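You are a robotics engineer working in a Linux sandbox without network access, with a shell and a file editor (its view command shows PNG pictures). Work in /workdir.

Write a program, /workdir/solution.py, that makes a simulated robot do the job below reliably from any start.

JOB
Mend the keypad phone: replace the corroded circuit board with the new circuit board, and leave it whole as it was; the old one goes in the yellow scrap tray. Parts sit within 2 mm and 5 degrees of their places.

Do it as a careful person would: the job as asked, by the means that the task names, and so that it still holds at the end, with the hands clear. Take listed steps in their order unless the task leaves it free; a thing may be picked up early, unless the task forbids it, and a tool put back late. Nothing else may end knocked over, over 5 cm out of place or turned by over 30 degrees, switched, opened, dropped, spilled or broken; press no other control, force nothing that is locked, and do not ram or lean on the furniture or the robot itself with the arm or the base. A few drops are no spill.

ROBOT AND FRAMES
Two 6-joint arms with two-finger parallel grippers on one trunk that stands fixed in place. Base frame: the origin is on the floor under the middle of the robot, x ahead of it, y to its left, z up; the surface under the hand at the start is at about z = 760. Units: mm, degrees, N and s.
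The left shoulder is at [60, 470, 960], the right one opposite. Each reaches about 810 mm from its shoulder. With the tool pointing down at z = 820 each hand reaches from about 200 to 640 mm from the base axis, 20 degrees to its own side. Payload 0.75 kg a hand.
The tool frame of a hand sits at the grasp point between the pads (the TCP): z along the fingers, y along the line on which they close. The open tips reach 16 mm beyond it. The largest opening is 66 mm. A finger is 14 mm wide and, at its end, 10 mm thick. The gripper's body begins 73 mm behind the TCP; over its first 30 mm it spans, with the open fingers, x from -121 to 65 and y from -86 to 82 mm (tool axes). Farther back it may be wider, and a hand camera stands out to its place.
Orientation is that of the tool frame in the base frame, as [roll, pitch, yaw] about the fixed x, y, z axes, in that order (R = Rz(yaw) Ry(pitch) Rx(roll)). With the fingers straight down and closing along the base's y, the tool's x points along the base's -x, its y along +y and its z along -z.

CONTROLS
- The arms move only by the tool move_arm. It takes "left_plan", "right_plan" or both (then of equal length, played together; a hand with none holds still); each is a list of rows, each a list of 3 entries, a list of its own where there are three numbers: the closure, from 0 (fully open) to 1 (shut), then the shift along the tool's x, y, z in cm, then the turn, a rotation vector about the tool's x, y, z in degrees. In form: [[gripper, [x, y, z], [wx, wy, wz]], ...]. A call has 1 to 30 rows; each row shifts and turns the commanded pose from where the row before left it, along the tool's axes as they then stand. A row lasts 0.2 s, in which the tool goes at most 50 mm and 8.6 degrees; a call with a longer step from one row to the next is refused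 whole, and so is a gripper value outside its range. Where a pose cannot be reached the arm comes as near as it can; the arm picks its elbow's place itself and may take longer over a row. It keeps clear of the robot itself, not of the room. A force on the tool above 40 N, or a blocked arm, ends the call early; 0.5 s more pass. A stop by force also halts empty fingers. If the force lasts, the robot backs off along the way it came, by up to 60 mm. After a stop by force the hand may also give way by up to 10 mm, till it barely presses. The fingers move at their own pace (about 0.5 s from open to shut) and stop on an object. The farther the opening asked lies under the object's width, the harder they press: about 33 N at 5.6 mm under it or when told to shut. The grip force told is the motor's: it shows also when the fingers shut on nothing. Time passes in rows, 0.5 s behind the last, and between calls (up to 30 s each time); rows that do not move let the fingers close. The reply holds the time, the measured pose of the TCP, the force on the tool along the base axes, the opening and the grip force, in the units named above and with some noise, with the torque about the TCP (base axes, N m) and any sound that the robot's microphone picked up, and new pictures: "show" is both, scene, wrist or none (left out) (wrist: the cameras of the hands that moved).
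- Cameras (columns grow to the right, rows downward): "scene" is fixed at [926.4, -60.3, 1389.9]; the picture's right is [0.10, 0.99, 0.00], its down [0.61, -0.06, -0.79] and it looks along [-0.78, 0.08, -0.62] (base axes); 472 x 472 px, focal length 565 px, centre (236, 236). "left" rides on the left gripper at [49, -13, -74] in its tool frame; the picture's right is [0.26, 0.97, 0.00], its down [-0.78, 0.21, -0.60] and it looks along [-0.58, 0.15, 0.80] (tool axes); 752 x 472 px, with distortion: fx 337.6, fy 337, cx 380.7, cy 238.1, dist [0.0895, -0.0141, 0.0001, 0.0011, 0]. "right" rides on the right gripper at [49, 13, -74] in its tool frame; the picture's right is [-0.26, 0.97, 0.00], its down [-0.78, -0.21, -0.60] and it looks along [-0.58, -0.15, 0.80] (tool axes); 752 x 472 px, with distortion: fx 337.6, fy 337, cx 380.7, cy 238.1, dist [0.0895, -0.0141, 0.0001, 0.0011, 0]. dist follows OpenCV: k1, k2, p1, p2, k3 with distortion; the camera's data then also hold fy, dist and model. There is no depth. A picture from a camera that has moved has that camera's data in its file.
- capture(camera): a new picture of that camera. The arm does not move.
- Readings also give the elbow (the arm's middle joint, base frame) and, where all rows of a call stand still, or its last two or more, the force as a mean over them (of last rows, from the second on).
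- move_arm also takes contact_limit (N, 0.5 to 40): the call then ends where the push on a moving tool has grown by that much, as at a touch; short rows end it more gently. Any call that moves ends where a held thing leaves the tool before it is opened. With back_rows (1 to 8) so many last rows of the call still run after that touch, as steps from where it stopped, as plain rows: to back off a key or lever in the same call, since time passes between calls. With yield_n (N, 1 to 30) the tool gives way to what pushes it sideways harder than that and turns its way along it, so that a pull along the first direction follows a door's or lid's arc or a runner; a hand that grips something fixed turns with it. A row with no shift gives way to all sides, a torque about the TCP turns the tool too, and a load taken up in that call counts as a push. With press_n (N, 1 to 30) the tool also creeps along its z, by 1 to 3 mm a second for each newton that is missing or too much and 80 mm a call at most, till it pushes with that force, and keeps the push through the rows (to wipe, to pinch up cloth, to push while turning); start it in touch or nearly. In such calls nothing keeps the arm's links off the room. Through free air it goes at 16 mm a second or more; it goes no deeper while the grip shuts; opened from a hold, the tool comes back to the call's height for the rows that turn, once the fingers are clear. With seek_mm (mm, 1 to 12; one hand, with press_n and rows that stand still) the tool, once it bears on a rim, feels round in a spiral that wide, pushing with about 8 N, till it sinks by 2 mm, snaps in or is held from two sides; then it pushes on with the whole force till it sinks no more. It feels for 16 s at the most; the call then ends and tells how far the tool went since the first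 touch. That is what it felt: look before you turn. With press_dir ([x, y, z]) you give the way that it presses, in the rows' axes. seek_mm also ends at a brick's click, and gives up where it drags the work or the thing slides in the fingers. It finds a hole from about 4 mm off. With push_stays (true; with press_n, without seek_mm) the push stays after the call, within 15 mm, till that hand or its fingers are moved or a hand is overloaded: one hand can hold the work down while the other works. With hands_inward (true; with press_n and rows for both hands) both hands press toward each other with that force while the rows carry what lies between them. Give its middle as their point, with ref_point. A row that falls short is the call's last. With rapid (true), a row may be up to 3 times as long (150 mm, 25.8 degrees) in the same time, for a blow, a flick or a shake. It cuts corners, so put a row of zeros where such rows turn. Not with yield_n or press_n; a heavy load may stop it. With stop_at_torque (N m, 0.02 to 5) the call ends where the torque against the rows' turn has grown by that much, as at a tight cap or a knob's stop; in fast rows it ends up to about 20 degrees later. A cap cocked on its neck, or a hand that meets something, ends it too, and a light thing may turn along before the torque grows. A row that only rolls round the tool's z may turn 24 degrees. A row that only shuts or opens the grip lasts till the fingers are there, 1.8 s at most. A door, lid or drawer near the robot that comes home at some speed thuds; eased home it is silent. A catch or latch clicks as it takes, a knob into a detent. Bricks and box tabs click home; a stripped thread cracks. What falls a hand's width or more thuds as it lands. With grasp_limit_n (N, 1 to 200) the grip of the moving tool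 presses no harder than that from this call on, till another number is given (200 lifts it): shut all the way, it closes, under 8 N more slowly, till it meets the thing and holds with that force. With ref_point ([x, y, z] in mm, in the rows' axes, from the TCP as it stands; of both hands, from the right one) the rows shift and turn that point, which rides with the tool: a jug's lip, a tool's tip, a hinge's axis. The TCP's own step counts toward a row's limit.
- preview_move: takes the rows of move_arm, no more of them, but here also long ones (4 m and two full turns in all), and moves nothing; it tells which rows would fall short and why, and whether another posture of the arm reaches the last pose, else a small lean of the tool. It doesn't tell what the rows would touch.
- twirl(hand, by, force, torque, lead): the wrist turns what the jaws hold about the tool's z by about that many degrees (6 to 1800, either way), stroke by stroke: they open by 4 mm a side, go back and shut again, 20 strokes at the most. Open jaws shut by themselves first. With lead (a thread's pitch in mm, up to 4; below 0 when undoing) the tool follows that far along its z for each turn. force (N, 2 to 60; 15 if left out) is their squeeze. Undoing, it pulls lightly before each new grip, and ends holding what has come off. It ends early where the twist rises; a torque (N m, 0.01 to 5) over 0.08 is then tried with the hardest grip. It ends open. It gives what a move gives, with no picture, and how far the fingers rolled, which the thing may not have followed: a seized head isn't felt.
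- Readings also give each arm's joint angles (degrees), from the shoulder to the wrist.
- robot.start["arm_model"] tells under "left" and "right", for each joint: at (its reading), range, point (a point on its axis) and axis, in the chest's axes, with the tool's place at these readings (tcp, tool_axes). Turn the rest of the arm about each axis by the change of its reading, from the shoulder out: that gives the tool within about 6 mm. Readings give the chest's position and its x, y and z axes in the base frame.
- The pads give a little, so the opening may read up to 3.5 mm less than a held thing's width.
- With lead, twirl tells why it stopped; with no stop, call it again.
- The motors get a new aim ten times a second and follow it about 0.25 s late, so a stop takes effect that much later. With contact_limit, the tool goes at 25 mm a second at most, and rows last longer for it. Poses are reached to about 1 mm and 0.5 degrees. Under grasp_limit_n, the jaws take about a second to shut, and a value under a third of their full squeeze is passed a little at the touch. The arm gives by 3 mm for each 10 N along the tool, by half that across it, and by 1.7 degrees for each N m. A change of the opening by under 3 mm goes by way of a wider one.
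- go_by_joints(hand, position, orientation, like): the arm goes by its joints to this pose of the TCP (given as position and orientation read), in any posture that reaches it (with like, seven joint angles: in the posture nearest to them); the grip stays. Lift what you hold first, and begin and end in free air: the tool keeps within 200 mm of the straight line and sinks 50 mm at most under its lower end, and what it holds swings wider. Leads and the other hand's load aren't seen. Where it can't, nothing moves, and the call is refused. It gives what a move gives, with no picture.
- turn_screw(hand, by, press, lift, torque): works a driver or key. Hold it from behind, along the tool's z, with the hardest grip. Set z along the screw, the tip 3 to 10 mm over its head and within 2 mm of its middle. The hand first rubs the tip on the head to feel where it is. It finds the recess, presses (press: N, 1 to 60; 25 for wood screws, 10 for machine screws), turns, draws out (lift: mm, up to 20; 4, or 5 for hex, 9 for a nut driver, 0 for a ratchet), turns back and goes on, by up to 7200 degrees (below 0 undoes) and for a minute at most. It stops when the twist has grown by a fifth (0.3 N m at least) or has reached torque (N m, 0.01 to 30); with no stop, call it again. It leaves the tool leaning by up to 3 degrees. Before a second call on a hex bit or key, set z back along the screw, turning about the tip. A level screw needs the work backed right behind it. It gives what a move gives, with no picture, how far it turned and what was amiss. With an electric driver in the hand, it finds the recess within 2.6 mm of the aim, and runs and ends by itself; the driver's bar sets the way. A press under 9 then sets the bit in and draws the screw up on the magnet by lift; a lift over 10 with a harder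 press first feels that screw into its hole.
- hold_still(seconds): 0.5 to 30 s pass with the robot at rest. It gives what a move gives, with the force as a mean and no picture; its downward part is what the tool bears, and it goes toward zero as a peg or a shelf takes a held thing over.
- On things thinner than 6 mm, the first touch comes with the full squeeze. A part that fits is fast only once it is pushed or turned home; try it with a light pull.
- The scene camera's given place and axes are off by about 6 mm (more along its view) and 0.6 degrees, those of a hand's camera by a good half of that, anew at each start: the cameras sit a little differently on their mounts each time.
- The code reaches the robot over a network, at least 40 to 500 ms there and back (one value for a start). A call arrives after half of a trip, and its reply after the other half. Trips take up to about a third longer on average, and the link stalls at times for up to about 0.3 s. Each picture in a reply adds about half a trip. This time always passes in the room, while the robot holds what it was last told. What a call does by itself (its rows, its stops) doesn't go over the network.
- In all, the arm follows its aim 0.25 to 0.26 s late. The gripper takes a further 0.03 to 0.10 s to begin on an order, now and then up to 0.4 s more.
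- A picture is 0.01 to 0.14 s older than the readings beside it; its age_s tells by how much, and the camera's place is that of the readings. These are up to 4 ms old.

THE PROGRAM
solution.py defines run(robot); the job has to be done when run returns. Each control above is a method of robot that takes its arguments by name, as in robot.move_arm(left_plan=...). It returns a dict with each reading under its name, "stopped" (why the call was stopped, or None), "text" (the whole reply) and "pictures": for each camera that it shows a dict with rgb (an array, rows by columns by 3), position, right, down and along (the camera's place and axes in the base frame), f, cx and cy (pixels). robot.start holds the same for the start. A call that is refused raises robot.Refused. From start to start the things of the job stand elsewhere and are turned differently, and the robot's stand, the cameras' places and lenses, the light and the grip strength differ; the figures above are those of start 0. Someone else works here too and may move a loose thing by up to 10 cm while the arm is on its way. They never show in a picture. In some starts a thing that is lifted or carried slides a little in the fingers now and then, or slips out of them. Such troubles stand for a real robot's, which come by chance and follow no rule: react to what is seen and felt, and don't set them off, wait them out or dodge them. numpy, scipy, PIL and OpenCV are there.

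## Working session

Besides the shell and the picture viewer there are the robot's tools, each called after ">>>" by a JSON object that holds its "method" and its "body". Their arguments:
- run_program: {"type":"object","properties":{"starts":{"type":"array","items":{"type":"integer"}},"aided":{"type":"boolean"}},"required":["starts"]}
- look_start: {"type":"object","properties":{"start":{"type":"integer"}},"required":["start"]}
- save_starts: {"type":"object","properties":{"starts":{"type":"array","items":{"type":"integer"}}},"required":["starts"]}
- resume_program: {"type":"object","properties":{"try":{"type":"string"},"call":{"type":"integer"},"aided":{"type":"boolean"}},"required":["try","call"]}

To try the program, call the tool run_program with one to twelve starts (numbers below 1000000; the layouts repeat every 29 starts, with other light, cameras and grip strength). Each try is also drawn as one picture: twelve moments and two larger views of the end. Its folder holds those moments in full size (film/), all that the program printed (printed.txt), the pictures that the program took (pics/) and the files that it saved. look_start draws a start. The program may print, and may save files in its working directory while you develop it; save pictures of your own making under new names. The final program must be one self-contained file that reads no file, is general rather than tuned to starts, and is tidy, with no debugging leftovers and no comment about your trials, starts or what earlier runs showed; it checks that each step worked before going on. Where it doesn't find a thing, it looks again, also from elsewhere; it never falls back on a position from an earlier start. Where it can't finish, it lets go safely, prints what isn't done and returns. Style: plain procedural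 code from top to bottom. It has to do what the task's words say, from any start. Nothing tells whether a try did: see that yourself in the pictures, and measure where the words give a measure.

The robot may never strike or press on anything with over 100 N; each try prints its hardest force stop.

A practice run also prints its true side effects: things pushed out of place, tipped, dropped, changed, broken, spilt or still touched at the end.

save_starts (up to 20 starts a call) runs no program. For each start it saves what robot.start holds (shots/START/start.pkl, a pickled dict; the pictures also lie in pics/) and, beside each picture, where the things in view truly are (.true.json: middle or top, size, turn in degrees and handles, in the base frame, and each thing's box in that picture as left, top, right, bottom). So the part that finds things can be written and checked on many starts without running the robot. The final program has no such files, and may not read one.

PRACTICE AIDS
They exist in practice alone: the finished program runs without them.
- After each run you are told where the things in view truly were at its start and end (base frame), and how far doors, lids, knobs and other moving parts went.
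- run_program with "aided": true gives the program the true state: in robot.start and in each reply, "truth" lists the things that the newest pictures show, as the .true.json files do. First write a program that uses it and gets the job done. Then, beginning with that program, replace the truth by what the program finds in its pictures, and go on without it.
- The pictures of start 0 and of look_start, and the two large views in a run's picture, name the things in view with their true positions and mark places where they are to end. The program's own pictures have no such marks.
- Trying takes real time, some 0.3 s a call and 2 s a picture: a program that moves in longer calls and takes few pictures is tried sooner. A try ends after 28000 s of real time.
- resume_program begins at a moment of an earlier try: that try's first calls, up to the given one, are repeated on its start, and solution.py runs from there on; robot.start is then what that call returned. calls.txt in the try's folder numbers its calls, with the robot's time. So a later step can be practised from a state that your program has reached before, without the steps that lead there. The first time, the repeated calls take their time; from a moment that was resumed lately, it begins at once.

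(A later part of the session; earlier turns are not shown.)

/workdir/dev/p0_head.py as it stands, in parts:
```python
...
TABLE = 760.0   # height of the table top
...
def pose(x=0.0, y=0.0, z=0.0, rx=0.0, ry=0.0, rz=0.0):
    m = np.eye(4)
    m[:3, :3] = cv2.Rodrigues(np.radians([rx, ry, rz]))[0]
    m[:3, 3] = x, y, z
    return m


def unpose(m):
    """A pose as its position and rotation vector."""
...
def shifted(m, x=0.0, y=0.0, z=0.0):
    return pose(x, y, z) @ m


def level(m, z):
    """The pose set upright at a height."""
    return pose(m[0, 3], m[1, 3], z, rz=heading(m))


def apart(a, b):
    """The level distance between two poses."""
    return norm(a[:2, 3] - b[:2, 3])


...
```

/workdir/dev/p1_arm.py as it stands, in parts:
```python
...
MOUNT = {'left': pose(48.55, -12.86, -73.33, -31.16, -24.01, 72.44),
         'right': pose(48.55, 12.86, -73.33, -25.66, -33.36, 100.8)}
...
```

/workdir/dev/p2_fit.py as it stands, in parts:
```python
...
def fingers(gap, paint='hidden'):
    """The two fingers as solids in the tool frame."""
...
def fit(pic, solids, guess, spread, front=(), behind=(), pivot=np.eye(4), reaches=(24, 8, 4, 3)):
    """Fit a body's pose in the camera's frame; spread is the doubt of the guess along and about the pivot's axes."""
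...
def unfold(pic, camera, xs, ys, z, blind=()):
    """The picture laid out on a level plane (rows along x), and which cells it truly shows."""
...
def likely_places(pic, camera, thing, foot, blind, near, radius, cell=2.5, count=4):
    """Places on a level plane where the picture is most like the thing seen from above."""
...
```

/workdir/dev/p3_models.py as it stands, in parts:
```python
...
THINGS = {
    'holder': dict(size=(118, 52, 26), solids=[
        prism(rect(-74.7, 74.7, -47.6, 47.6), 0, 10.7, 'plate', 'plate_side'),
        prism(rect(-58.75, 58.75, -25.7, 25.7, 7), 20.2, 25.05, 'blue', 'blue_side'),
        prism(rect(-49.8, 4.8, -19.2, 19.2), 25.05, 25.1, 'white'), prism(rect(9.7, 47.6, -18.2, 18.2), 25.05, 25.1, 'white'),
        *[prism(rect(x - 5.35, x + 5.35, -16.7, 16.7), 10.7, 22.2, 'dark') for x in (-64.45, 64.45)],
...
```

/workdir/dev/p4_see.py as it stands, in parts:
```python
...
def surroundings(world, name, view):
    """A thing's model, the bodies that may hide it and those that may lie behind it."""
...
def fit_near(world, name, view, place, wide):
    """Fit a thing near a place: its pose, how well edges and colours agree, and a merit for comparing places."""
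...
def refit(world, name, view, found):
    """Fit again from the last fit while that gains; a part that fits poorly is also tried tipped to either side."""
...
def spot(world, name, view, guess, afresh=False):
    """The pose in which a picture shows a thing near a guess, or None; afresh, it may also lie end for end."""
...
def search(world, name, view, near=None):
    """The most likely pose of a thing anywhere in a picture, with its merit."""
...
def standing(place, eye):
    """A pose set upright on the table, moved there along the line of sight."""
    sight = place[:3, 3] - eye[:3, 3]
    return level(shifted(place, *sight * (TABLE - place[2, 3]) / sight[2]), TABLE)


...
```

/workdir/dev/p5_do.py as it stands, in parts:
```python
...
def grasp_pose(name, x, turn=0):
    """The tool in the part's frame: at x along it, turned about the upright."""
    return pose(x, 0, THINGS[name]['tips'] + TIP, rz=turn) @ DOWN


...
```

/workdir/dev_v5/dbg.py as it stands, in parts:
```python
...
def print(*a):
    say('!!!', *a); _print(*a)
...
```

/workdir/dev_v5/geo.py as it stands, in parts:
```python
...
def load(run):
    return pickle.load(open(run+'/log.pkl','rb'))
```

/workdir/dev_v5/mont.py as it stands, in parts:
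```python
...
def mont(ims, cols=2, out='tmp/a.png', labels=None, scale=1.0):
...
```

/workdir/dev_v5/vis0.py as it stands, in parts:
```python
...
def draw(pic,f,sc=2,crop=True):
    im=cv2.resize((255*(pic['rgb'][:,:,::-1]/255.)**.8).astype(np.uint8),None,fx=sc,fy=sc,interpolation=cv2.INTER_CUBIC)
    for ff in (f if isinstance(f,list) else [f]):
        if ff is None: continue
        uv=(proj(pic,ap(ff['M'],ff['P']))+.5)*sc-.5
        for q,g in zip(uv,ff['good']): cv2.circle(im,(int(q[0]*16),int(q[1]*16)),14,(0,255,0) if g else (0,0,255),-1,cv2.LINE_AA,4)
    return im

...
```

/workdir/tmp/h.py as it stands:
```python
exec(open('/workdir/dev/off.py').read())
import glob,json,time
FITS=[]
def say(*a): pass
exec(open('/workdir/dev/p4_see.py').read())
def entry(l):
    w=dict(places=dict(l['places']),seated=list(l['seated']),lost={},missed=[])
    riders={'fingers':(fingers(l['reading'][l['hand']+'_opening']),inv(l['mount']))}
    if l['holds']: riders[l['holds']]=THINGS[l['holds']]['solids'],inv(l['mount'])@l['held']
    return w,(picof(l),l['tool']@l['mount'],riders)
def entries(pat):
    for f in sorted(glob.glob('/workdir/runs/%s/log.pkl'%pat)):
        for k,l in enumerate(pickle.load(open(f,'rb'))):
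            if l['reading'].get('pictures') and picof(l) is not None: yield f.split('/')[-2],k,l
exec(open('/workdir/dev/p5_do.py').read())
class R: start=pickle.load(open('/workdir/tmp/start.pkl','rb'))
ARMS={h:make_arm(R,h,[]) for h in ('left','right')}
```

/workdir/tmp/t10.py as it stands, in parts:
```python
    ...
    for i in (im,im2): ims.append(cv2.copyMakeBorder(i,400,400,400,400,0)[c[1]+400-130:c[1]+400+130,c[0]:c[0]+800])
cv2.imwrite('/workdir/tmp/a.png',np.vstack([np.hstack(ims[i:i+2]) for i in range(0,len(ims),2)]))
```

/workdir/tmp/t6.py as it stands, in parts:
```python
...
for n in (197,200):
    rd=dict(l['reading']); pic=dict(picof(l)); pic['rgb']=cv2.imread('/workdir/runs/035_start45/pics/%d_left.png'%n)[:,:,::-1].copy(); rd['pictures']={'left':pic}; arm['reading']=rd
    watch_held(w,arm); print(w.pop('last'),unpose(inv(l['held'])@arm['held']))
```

```bash
cd /workdir; ls runs/040_start91/pics | grep png | sed 's/_left.png/L/;s/_right.png/R/;s/_scene.png/S/' | tr '\n' ' '; python - <<'E'
import json,glob
for p in sorted(glob.glob('runs/040_start91/pics/*.json')):
    d=json.load(open(p)); k=p.split('/')[-1]
    if 90<int(k[:3])<190 and 'position' in d: print(k[:5],[round(x) for x in d['position']],end='; ')
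E
```

```text
000L 000R 000S 002L 003L 005L 008R 009R 010R 011S 012S 013S 014L 016L 018L 020L 022L 026R 027R 029R 032L 035R 036R 038S 041L 042L 044L 045L 047L 049L 050L 051L 056L 058L 060L 062L 063L 065L 066L 068L 069L 070L 075L 076L 078L 080L 081L 082L 083L 085L 086L 088L 089L 090L 091L 096L 098R 099R 101R 102R 103R 105R 106R 107R 108R 110R 111R 112R 118R 119S 120R 121R 122R 123R 125R 126R 128R 129R 130R 131R 133R 134R 139R 140R 142R 143R 144R 145R 146R 148R 149R 150R 151R 152R 154R 158R 160L 161L 162L 163L 165L 166L 168L 169L 170L 171L 172L 173L 174L 175L 176L 180L 181L 182L 183L 184L 185L 187L 188L 190L 191L 192L 193L 194L 195L 196L 197L 198L 201L 206L 207L 208L 209L 211L 212L 213L 214L 215L 217L 218L 219L 220L 223L 224L 225L 226L 227L 229L 230L 231L 233L 234L 235L 236L 237L 238L 239L 242L 246L 249R 091_l [381, 398, 878]; 096_l [345, 398, 888]; 098_r [273, 59, 943]; 099_r [292, 61, 898]; 101_r [293, 61, 885]; 102_r [293, 63, 882]; 103_r [294, 62, 881]; 105_r [292, 62, 898]; 106_r [358, 98, 905]; 107_r [368, 34, 905]; 108_r [303, -86, 909]; 110_r [354, -42, 910]; 111_r [379, -93, 910]; 112_r [352, -192, 876]; 118_r [283, -177, 1091]; 119_s [20, -280, 1555]; 120_r [330, -190, 924]; 121_r [354, -190, 871]; 122_r [352, -191, 857]; 123_r [351, -193, 851]; 125_r [350, -192, 868]; 126_r [401, -144, 909]; 128_r [378, -86, 906]; 129_r [299, -85, 902]; 130_r [332, -41, 905]; 131_r [388, -106, 906]; 133_r [442, -176, 904]; 134_r [463, -290, 865]; 139_r [282, -176, 1093]; 140_r [447, -290, 919]; 142_r [471, -293, 868]; 143_r [471, -293, 858]; 144_r [471, -293, 858]; 145_r [469, -291, 858]; 146_r [471, -290, 850]; 148_r [469, -290, 868]; 149_r [497, -250, 906]; 150_r [442, -187, 907]; 151_r [381, -124, 909]; 152_r [290, -99, 905]; 154_r [290, -99, 883]; 158_r [272, -101, 896]; 160_l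 [402, 156, 924]; 161_l [413, 173, 888]; 162_l [413, 173, 872]; 163_l [412, 172, 859]; 165_l [413, 169, 861]; 166_l [412, 171, 861]; 168_l [411, 172, 876]; 169_l [421, 156, 899]; 170_l [380, 69, 903]; 171_l [239, 31, 863]; 172_l [238, 32, 852]; 173_l [239, 33, 846]; 174_l [241, 35, 846]; 175_l [238, 34, 846]; 176_l [240, 33, 848]; 180_l [271, 33, 919]; 181_l [339, 398, 921]; 182_l [362, 401, 879]; 183_l [363, 398, 852]; 184_l [359, 399, 851]; 185_l [359, 399, 851]; 187_l [356, 398, 866]; 188_l [419, 344, 907]; 
```

```bash
cd /workdir; cat > tmp/m.py <<'E'
import cv2,numpy as np,sys,glob
run=sys.argv[1]; ims=[]
for k in sys.argv[2:]:
    im=cv2.imread(glob.glob('/workdir/runs/%s/pics/%03d_*.png'%(run,int(k)))[0]); im=cv2.copyMakeBorder(im,0,0,0,752-im.shape[1],cv2.BORDER_CONSTANT)
    im=cv2.resize(im,(500,314),interpolation=cv2.INTER_AREA); cv2.putText(im,k,(5,20),0,.6,(0,255,255),2); ims.append(im)
while len(ims)%3: ims.append(ims[0]*0)
cv2.imwrite('/workdir/tmp/a.png',np.vstack([np.hstack(ims[i:i+3]) for i in range(0,len(ims),3)]))
E
python tmp/m.py 040_start91 13 108 118 129 152 160 162 166 169
```

```text
(no output)
```

View /workdir/tmp/a.png

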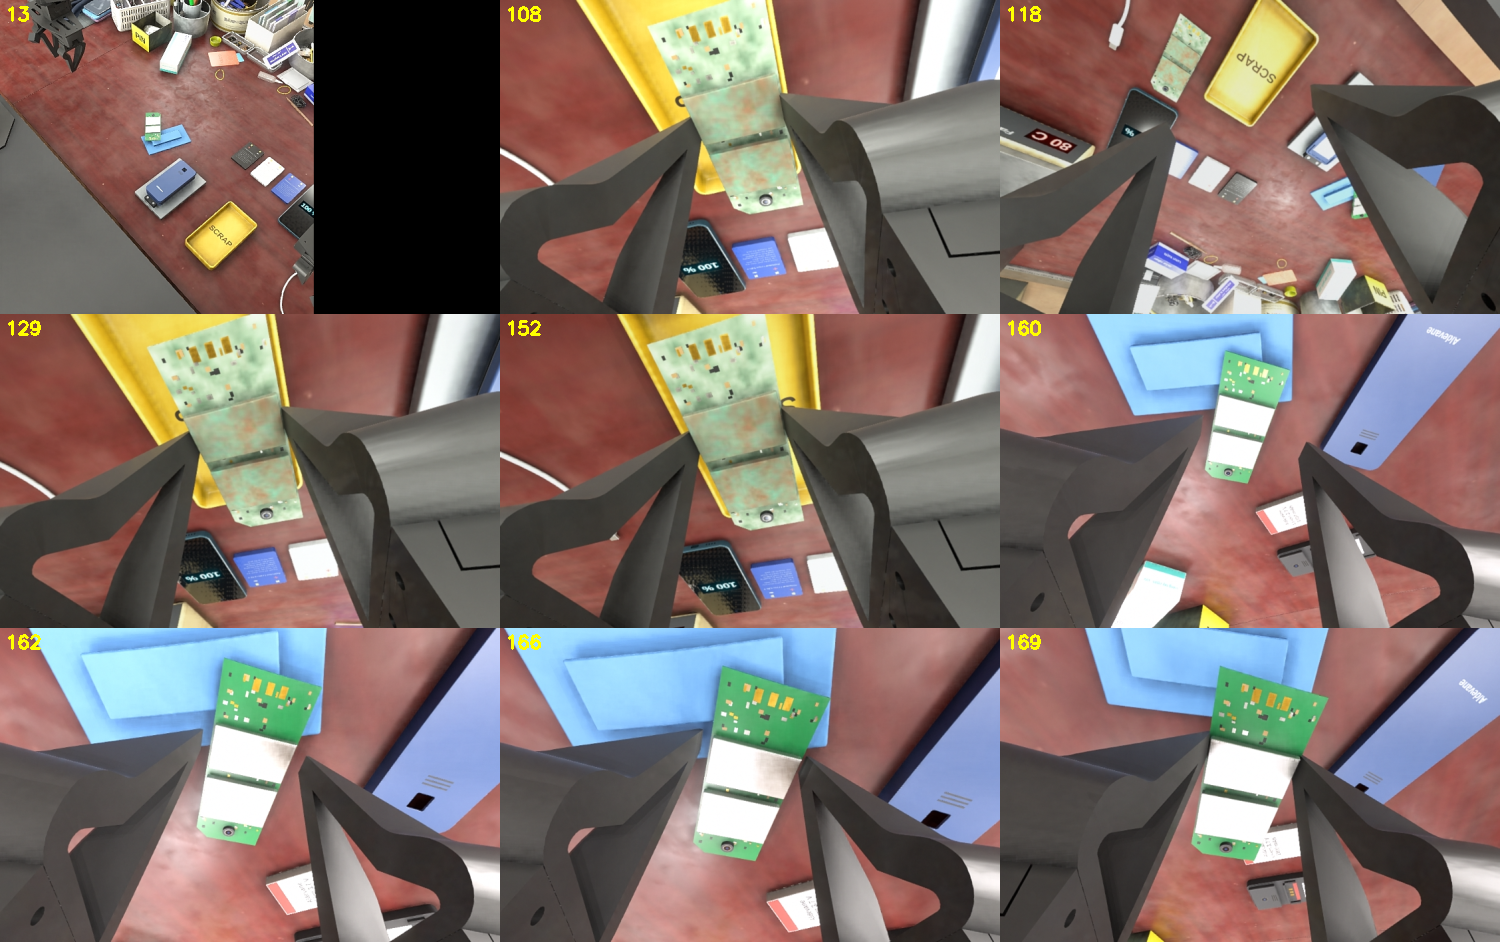

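```bash
cd /workdir; cat > tmp/lp.py <<'E'
exec(open('/workdir/tmp/h.py').read())
def loadpic(run,k):
    p=glob.glob('/workdir/runs/%s/pics/%03d_*.png'%(run,k))[-1][:-4]
    d=json.load(open(p+'.json')); d['rgb']=cv2.imread(p+'.png')[:,:,::-1].copy()
    u,_,vt=np.linalg.svd(np.c_[d['right'],d['down'],d['along']]); eye=pose(*d['position']); eye[:3,:3]=u@vt
    return d,eye,p.split('_')[-1]
E
cat > tmp/q5.py <<'E'
exec(open('/workdir/tmp/lp.py').read())
run='040_start91'
for k in (13,14,20,38,41,58,76,96,119,160,169,180,181,188,201,206,223,242):
    pic,eye,cam=loadpic(run,k)
    w=dict(places={},seated=[],lost={},missed=[])
    b=search(w,'rest',(pic,eye,{} if cam=='scene' else {'fingers':(fingers(60),inv(MOUNT[cam]))}),near=pose(440,160))
    if b['merit']>.8: print(k,cam,'%.2f'%b['merit'],unpose(standing(b['place'],eye))[[0,1,5]])
E
python tmp/q5.py; grep -h " tray " runs/03[7-9]*/trace.txt | grep -o 'tra [0-9.]*/[-0-9.]*' | awk '{split($2,a,"/"); print a[1]}' | sort -n | tr '\n' ' '
```

```text
13 scene 1.12 [364.33  57.22 179.29]
14 left 1.04 [450.46 176.71 -20.36]
20 left 1.06 [453.95 180.81 160.06]
38 scene 1.12 [364.32  57.22  -0.68]
41 left 1.06 [444.17 186.84 -20.23]
76 left 0.95 [439.13 191.92 -18.34]
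119 scene 1.07 [437.7  155.61 159.09]
160 left 0.97 [330.33 253.21  44.96]
169 left 1.08 [ 315.47  241.81 -134.68]
180 left 0.87 [331.91 263.02  48.05]
201 left 0.88 [ 328.63  260.23 -130.35]
206 left 1.13 [442.16 149.56 163.45]
223 left 0.87 [ 331.01  262.37 -131.74]
242 left 1.14 [443.76 152.2  -16.83]
0.83 0.84 0.84 0.85 0.85 0.85 0.85 0.86 0.86 0.86 0.86 0.86 0.86 0.86 0.86 0.86 0.86 0.86 0.86 0.86 0.86 0.87 0.87 0.87 0.87 0.87 0.87 0.87 0.87 0.87 0.87 0.87 0.87 0.87 0.87 0.87 0.87 0.87 0.87 0.87 0.88 0.88 0.88 0.88 0.88 0.88 0.88 0.88 0.89 0.89 0.89 0.89 0.89 0.89 0.89 0.89 0.89 0.89 0.89 0.89 0.89 0.89 0.89 0.90 0.90 0.90 0.90 0.90 
```

```bash
cd /workdir; cat > tmp/q6.py <<'E'
exec(open('/workdir/tmp/lp.py').read())
for f in sorted(glob.glob('/workdir/runs/03[7-9]*/log.pkl')):
    L=pickle.load(open(f,'rb'))
    d=[round(apart(l['places']['rest'],l['places']['holder'])) if 'rest' in l['places'] and 'holder' in l['places'] else None for l in (L[3],L[-1])]
    print(f.split('/')[-2][-2:],d,end='; ')
run='040_start91'; ims=[]
for k in (13,38,119):
    pic,eye,_=loadpic(run,k); im,_=unfold(pic,eye,np.arange(330,560,.5),np.arange(60,320,.5),765); ims.append(im[:,:,::-1].astype(np.uint8))
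cv2.imwrite('tmp/a.png',np.hstack(ims))
E
python tmp/q6.py
```

```text
45 [151, 155]; 52 [146, 146]; 53 [None, 161]; 54 [140, 143]; 55 [146, 145]; 56 [None, 150]; 57 [156, 150]; 58 [175, 170]; 59 [124, 125]; 60 [148, 149]; 61 [None, 176]; 62 [152, 152]; 63 [154, 150]; 64 [146, 146]; 65 [None, None]; 66 [145, 147]; 67 [148, 148]; 68 [180, 177]; 69 [22, 22]; 70 [None, None]; 71 [None, None]; 72 [146, 148]; 73 [135, 135]; 74 [None, 152]; 75 [184, 187]; 76 [None, 199]; 77 [135, 134]; 78 [198, 199]; 79 [145, 145]; 80 [185, 187]; 81 [143, 143]; 82 [None, 168]; 83 [146, 144]; 84 [146, 145]; 
```

View /workdir/tmp/a.png

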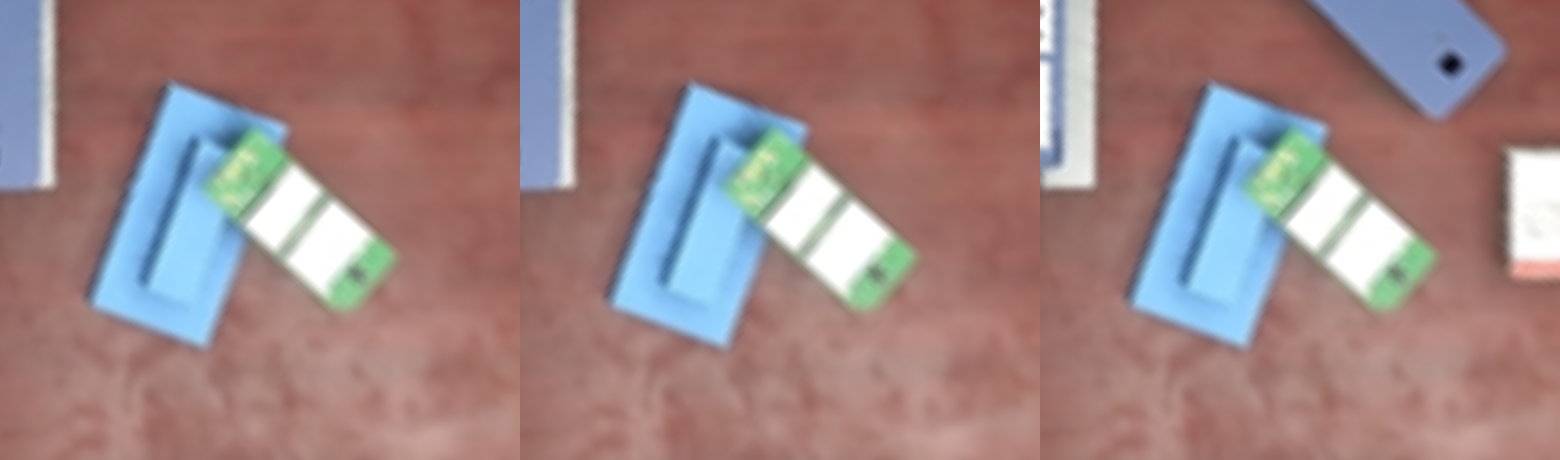

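```bash
cd /workdir; cat > tmp/q5.py <<'E'
exec(open('/workdir/tmp/lp.py').read())
run='040_start91'
for k in (160,161,162,163,165,166,168,169,170,171,180,188,190,191,201,206):
    pic,eye,cam=loadpic(run,k)
    w=dict(places={},seated=[],lost={},missed=[])
    view=(pic,eye,{'fingers':(fingers(50),inv(MOUNT[cam]))})
    b=max((refit(w,'rest',view,fit_near(w,'rest',view,pose(x,y,760,rz=-20),True)) for x,y in ((448,180),(443,165),(442,150))),key=lambda f:f['score'])
    print(k,'%.2f'%b['score'],unpose(b['place'])[[0,1,2,5]])
E
python tmp/q5.py; python tmp/m.py 040_start91 160 161 163 165 168 169 170 180 190
```

```text
160 0.74 [445.15 176.64 753.46 -20.85]
161 0.63 [442.83 172.61 751.37 -21.08]
162 0.61 [443.62 171.65 752.12 -21.31]
163 0.61 [450.52 187.91 753.06 -21.02]
165 0.61 [443.59 169.93 752.4  -21.05]
166 0.63 [442.62 171.32 752.83 -21.19]
168 0.49 [441.15 164.21 752.47 -21.32]
169 0.55 [443.95 174.27 753.16 -20.83]
170 0.60 [434.87 151.63 757.62 -18.36]
171 0.74 [450.18 151.   763.91 -17.29]
180 0.83 [443.4  153.43 757.65 -18.74]
188 0.00 [448. 180. 760. -20.]
190 0.00 [448. 180. 760. -20.]
191 0.45 [433.08 148.58 759.09 -18.14]
201 0.89 [442.74 153.77 758.1  -18.3 ]
206 0.89 [442.4  152.39 757.1  -18.35]
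```

View /workdir/tmp/a.png

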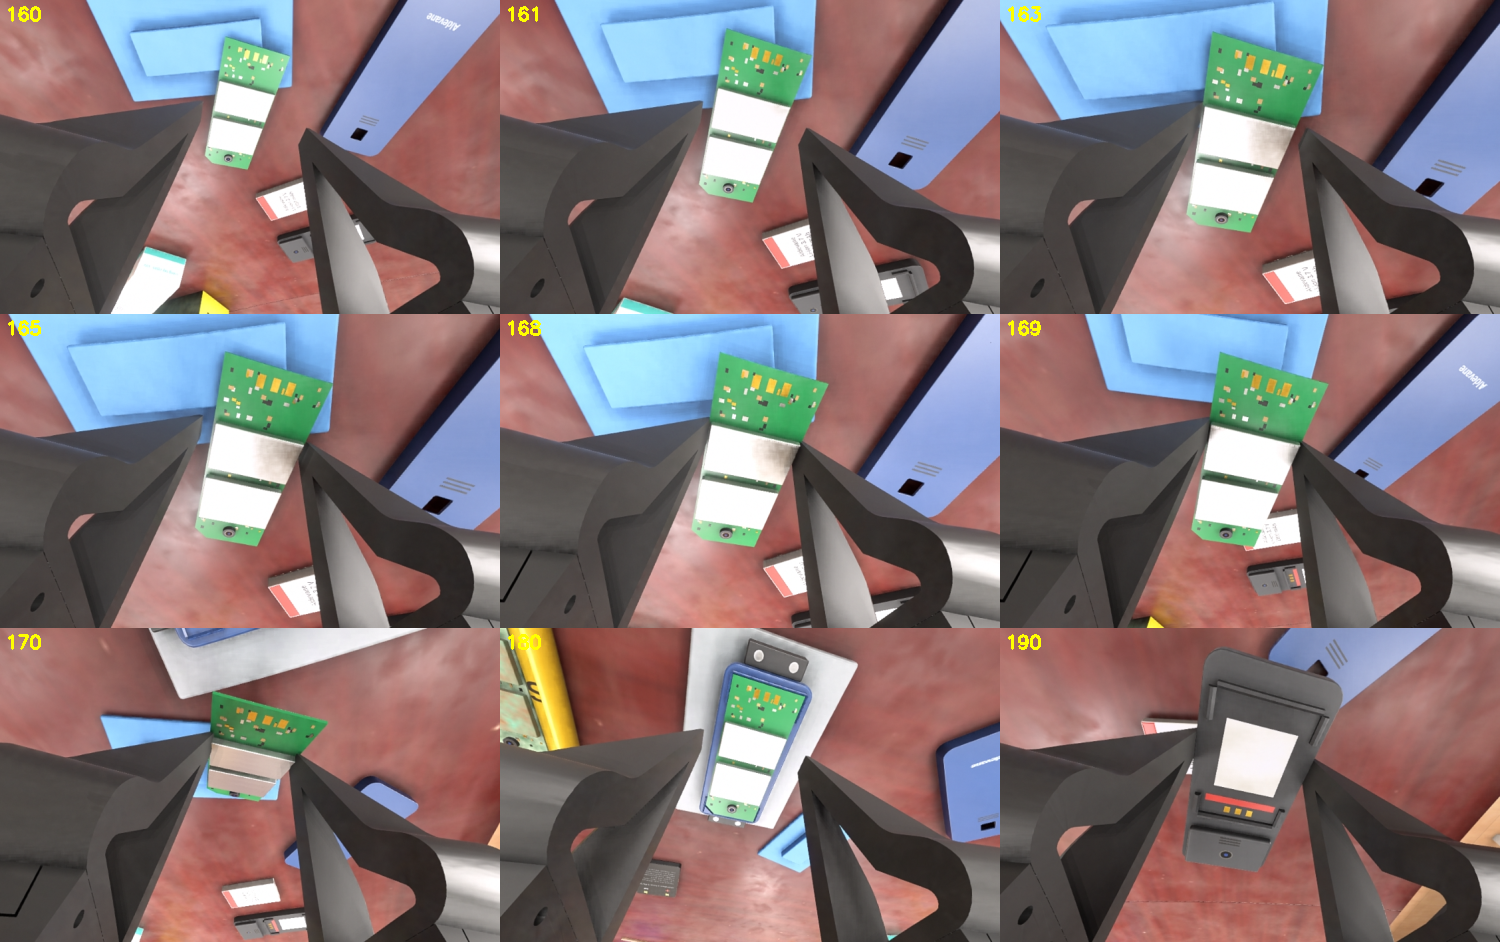

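```bash
cd /workdir; cat > tmp/q7.py <<'E'
exec(open('/workdir/tmp/lp.py').read())
run='040_start91'; ims=[]
for k in (108,129,152):
    pic,eye,cam=loadpic(run,k)
    w=dict(places={},seated=[],lost={},missed=[])
    fs=[fit(pic,fingers(40.8,'dark'),inv(MOUNT[cam]@pose(z=d)),(2.5,2.5,4,.3,.3,.3),pivot=MOUNT[cam],reaches=(30,10,4,3)) for d in (-8,0,8)]
    mount=inv(max(fs,key=lambda f:f['score'])['seen'])
    riders={'fingers':(fingers(40.8),inv(mount))}
    view=(pic,eye,riders); t=eye@inv(mount)
    b=max((refit(w,'old board',view,fit_near(w,'old board',view,t@inv(grasp_pose('old board',x,0)),True)) for x in (0,12,-12)),key=lambda f:f['score'])
    riders['old board']=THINGS['old board']['solids'],b['seen']
    print(k,'board %.2f'%b['score'],unpose(b['place']))
    fs=[]
    for dx,dy,dz in ((0,0,-48),(0,8,-48),(0,-8,-48),(10,0,-48),(-10,0,-48),(0,0,-40),(0,0,-56)):
        g=level(b['place']@pose(dx,dy),b['place'][2,3]+dz); w['last']=''
        r=spot(w,'tray',view,g,True); fs.append(FITS[-1][1]); print('  ',dx,dy,dz,w['last'],unpose(fs[-1]['place']))
    ims+=[draw(pic,max(fs,key=lambda f:f['score']),1),draw(pic,fs[0],1)]
mont(ims,2)
E
python tmp/q7.py
```

```text
108 board 0.78 [ 358.2  -103.96  812.81    0.59   -0.18   -1.83]
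   0 0 -48  tra 0.35/0.69 [ 357.97 -110.92  772.74   -0.21    0.27   -1.02]
   0 8 -48  tra 0.28/0.48 [358.32 -99.99 767.94   0.05   0.11  -1.31]
   0 -8 -48  tra 0.85/0.85 [ 345.38 -119.79  757.51    1.05   -0.67  178.59]
   10 0 -48  tra 0.47/0.50 [ 370.36 -105.97  783.64   -0.91   -3.01   -0.53]
   -10 0 -48  tra 0.85/0.85 [ 345.19 -119.85  757.38    0.1     0.54   -1.33]
   0 0 -40  tra 0.36/0.69 [ 358.   -110.76  773.15    0.43   -0.03   -0.9 ]
   0 0 -56  tra 0.33/0.53 [ 351.07 -107.79  750.9    -2.25    1.08   -1.39]
129 board 0.79 [ 359.61 -105.69  808.04   -0.1     0.65   -1.9 ]
   0 0 -48  tra 0.34/0.50 [ 352.34 -108.36  749.62   -2.49    1.31   -1.47]
   0 8 -48  tra 0.26/0.49 [ 359.75 -101.6   763.26    0.02    0.19   -1.03]
   0 -8 -48  tra 0.86/0.86 [ 346.35 -121.25  755.4     0.27    0.82   -1.48]
   10 0 -48  tra 0.24/0.50 [ 369.67 -104.07  758.43   -0.      0.23   -0.87]
   -10 0 -48  tra 0.36/0.47 [ 346.21 -105.72  754.57   -2.23    0.28   -0.96]
   0 0 -40  tra 0.36/0.67 [ 358.05 -111.99  770.5     0.2     0.12   -1.04]
   0 0 -56  tra 0.34/0.55 [ 354.39 -109.93  746.53   -2.78    0.6    -1.06]
152 board 0.69 [ 345.55 -119.76  810.3    -0.57    0.56   -1.63]
   0 0 -48  tra 0.87/0.82 [ 346.18 -119.12  755.64   -0.27    0.58   -1.47]
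   0 8 -48  tra 0.87/0.82 [ 345.99 -119.09  755.7    -0.18    0.45   -1.41]
   0 -8 -48  tra 0.87/0.82 [ 346.28 -119.15  755.6    -0.34    0.62   -1.49]
   10 0 -48  tra 0.87/0.82 [ 346.48 -119.19  755.52   -0.46    0.71   -1.52]
   -10 0 -48  tra 0.87/0.82 [ 346.24 -119.14  755.61   -0.31    0.6    -1.48]
   0 0 -40  tra 0.87/0.82 [ 345.95 -119.08  755.72   -0.17    0.42   -1.4 ]
   0 0 -56  tra 0.87/0.82 [ 346.32 -119.15  755.58   -0.35    0.65   -1.5 ]
```

View /workdir/tmp/a.png

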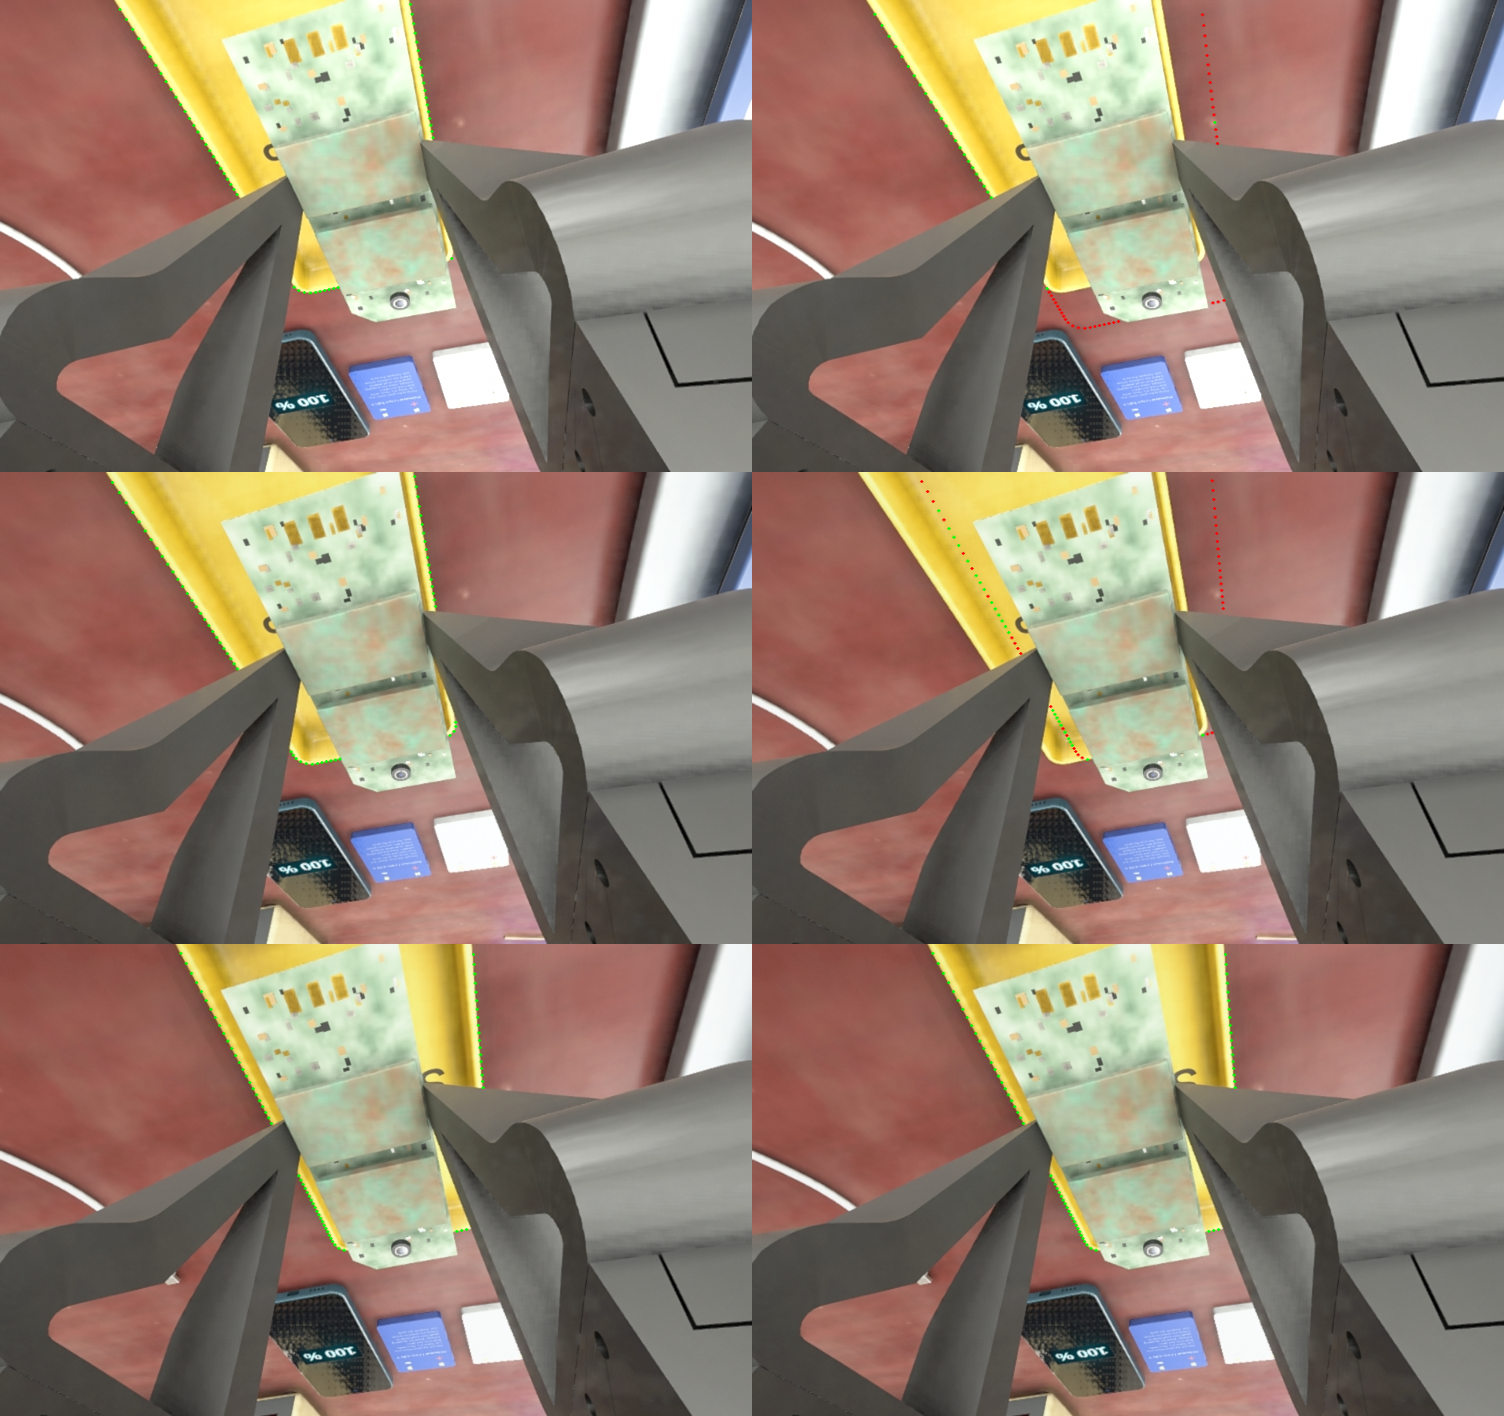

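```bash
cd /workdir; cat > tmp/q8.py <<'E'
exec(open('/workdir/tmp/lp.py').read())
def heldview(run,k):
    pic,eye,cam=loadpic(run,k)
    w=dict(places={},seated=[],lost={},missed=[])
    fs=[fit(pic,fingers(40.8,'dark'),inv(MOUNT[cam]@pose(z=d)),(2.5,2.5,4,.3,.3,.3),pivot=MOUNT[cam],reaches=(30,10,4,3)) for d in (-8,0,8)]
    mount=inv(max(fs,key=lambda f:f['score'])['seen'])
    riders={'fingers':(fingers(40.8),inv(mount))}
    view=(pic,eye,riders); t=eye@inv(mount)
    b=max((refit(w,'old board',view,fit_near(w,'old board',view,t@inv(grasp_pose('old board',x,0)),True)) for x in (0,12,-12)),key=lambda f:f['score'])
    riders['old board']=THINGS['old board']['solids'],b['seen']
    return w,view,level(b['place'],b['place'][2,3]-48)
if __name__=='__main__':
  for run,k in (('040_start91',108),('040_start91',129),('039_start82',97)):
    w,view,g=heldview(run,k); t0=time.time()
    thing,front,_=surroundings(w,'tray',view)
    print([unpose(p)[[0,1,5]] for p in likely_places(view[0],view[1],thing,TABLE,front,g,160)])
    b=search(w,'tray',view,g); print(run,k,w.pop('last'),unpose(b['place']),time.time()-t0)
    for a in range(0,360,60):
        f=refit(w,'tray',view,fit_near(w,'tray',view,shifted(g,20*np.cos(np.radians(a)),20*np.sin(np.radians(a))),True)); print('   ',a,'%.2f %.2f m%.2f'%(f['score'],f['alike'],f['merit']),unpose(f['place']))
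    print(time.time()-t0)
E
python tmp/q8.py
```

```text
[]Traceback (most recent call last):
  File "/workdir/tmp/q8.py", line 17, in <module>
    b=search(w,'tray',view,g); print(run,k,w.pop('last'),unpose(b['place']),time.time()-t0)
                                           ~~~~~^^^^^^^^
KeyError: 'last'
```

```bash
cd /workdir; sed -i "s/print(run,k,w.pop('last'),unpose(b\['place'\]),time.time()-t0)/print(run,k,w.pop('last',''),time.time()-t0)/" tmp/q8.py; python tmp/q8.py
```

```text
[]
040_start91 108  1.7395870685577393
    0 0.44 0.46 m0.57 [ 376.18 -108.05  780.38   -1.34   -2.14   -1.09]
    60 0.00 0.36 m0.11 [368.2  -86.64 764.81  -0.     0.    -1.83]
    120 0.03 0.33 m0.09 [343.61 -86.49 757.8   -0.16   1.24  -1.38]
    180 0.85 0.85 m1.10 [ 344.5  -119.7   757.68    0.37    0.09   -1.12]
    240 0.85 0.85 m1.10 [ 345.4  -119.79  757.53    0.45    0.69   -1.42]
    300 0.58 0.79 m0.81 [ 362.19 -120.08  757.44    0.83    0.82   -1.4 ]
3.037785053253174
[]
040_start91 129  1.7782433032989502
    0 0.42 0.49 m0.56 [ 376.93 -108.95  775.69   -0.58   -2.07    0.4 ]
    60 0.00 0.36 m0.11 [369.61 -88.37 760.04  -0.     0.    -1.9 ]
    120 0.03 0.36 m0.11 [346.42 -88.26 754.73  -0.11   0.97  -1.61]
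    180 0.86 0.86 m1.11 [ 345.88 -121.21  755.51    0.26    0.56   -1.37]
    240 0.85 0.86 m1.11 [ 345.96 -121.22  755.48    0.25    0.6    -1.39]
    300 0.61 0.83 m0.85 [ 359.97 -121.54  755.34    0.56    0.92   -1.52]
3.0225629806518555
[]
039_start82 97  1.8765342235565186
    0 0.07 0.44 m0.20 [387.31 -82.32 759.6    0.03  -1.04  -0.42]
    60 0.00 0.33 m0.10 [377.52 -66.04 761.09   0.     0.     6.97]
    120 0.00 0.34 m0.09 [357.52 -66.04 761.09   0.     0.     6.97]
    180 0.15 0.38 m0.24 [348.92 -80.63 762.38  -0.13  -0.76   5.61]
    240 0.80 0.85 m1.05 [ 353.78 -109.04  760.95   -1.28   -0.15    3.31]
    300 0.55 0.80 m0.79 [ 371.97 -105.19  765.41   -0.05   -0.75    3.73]
3.001570701599121
```

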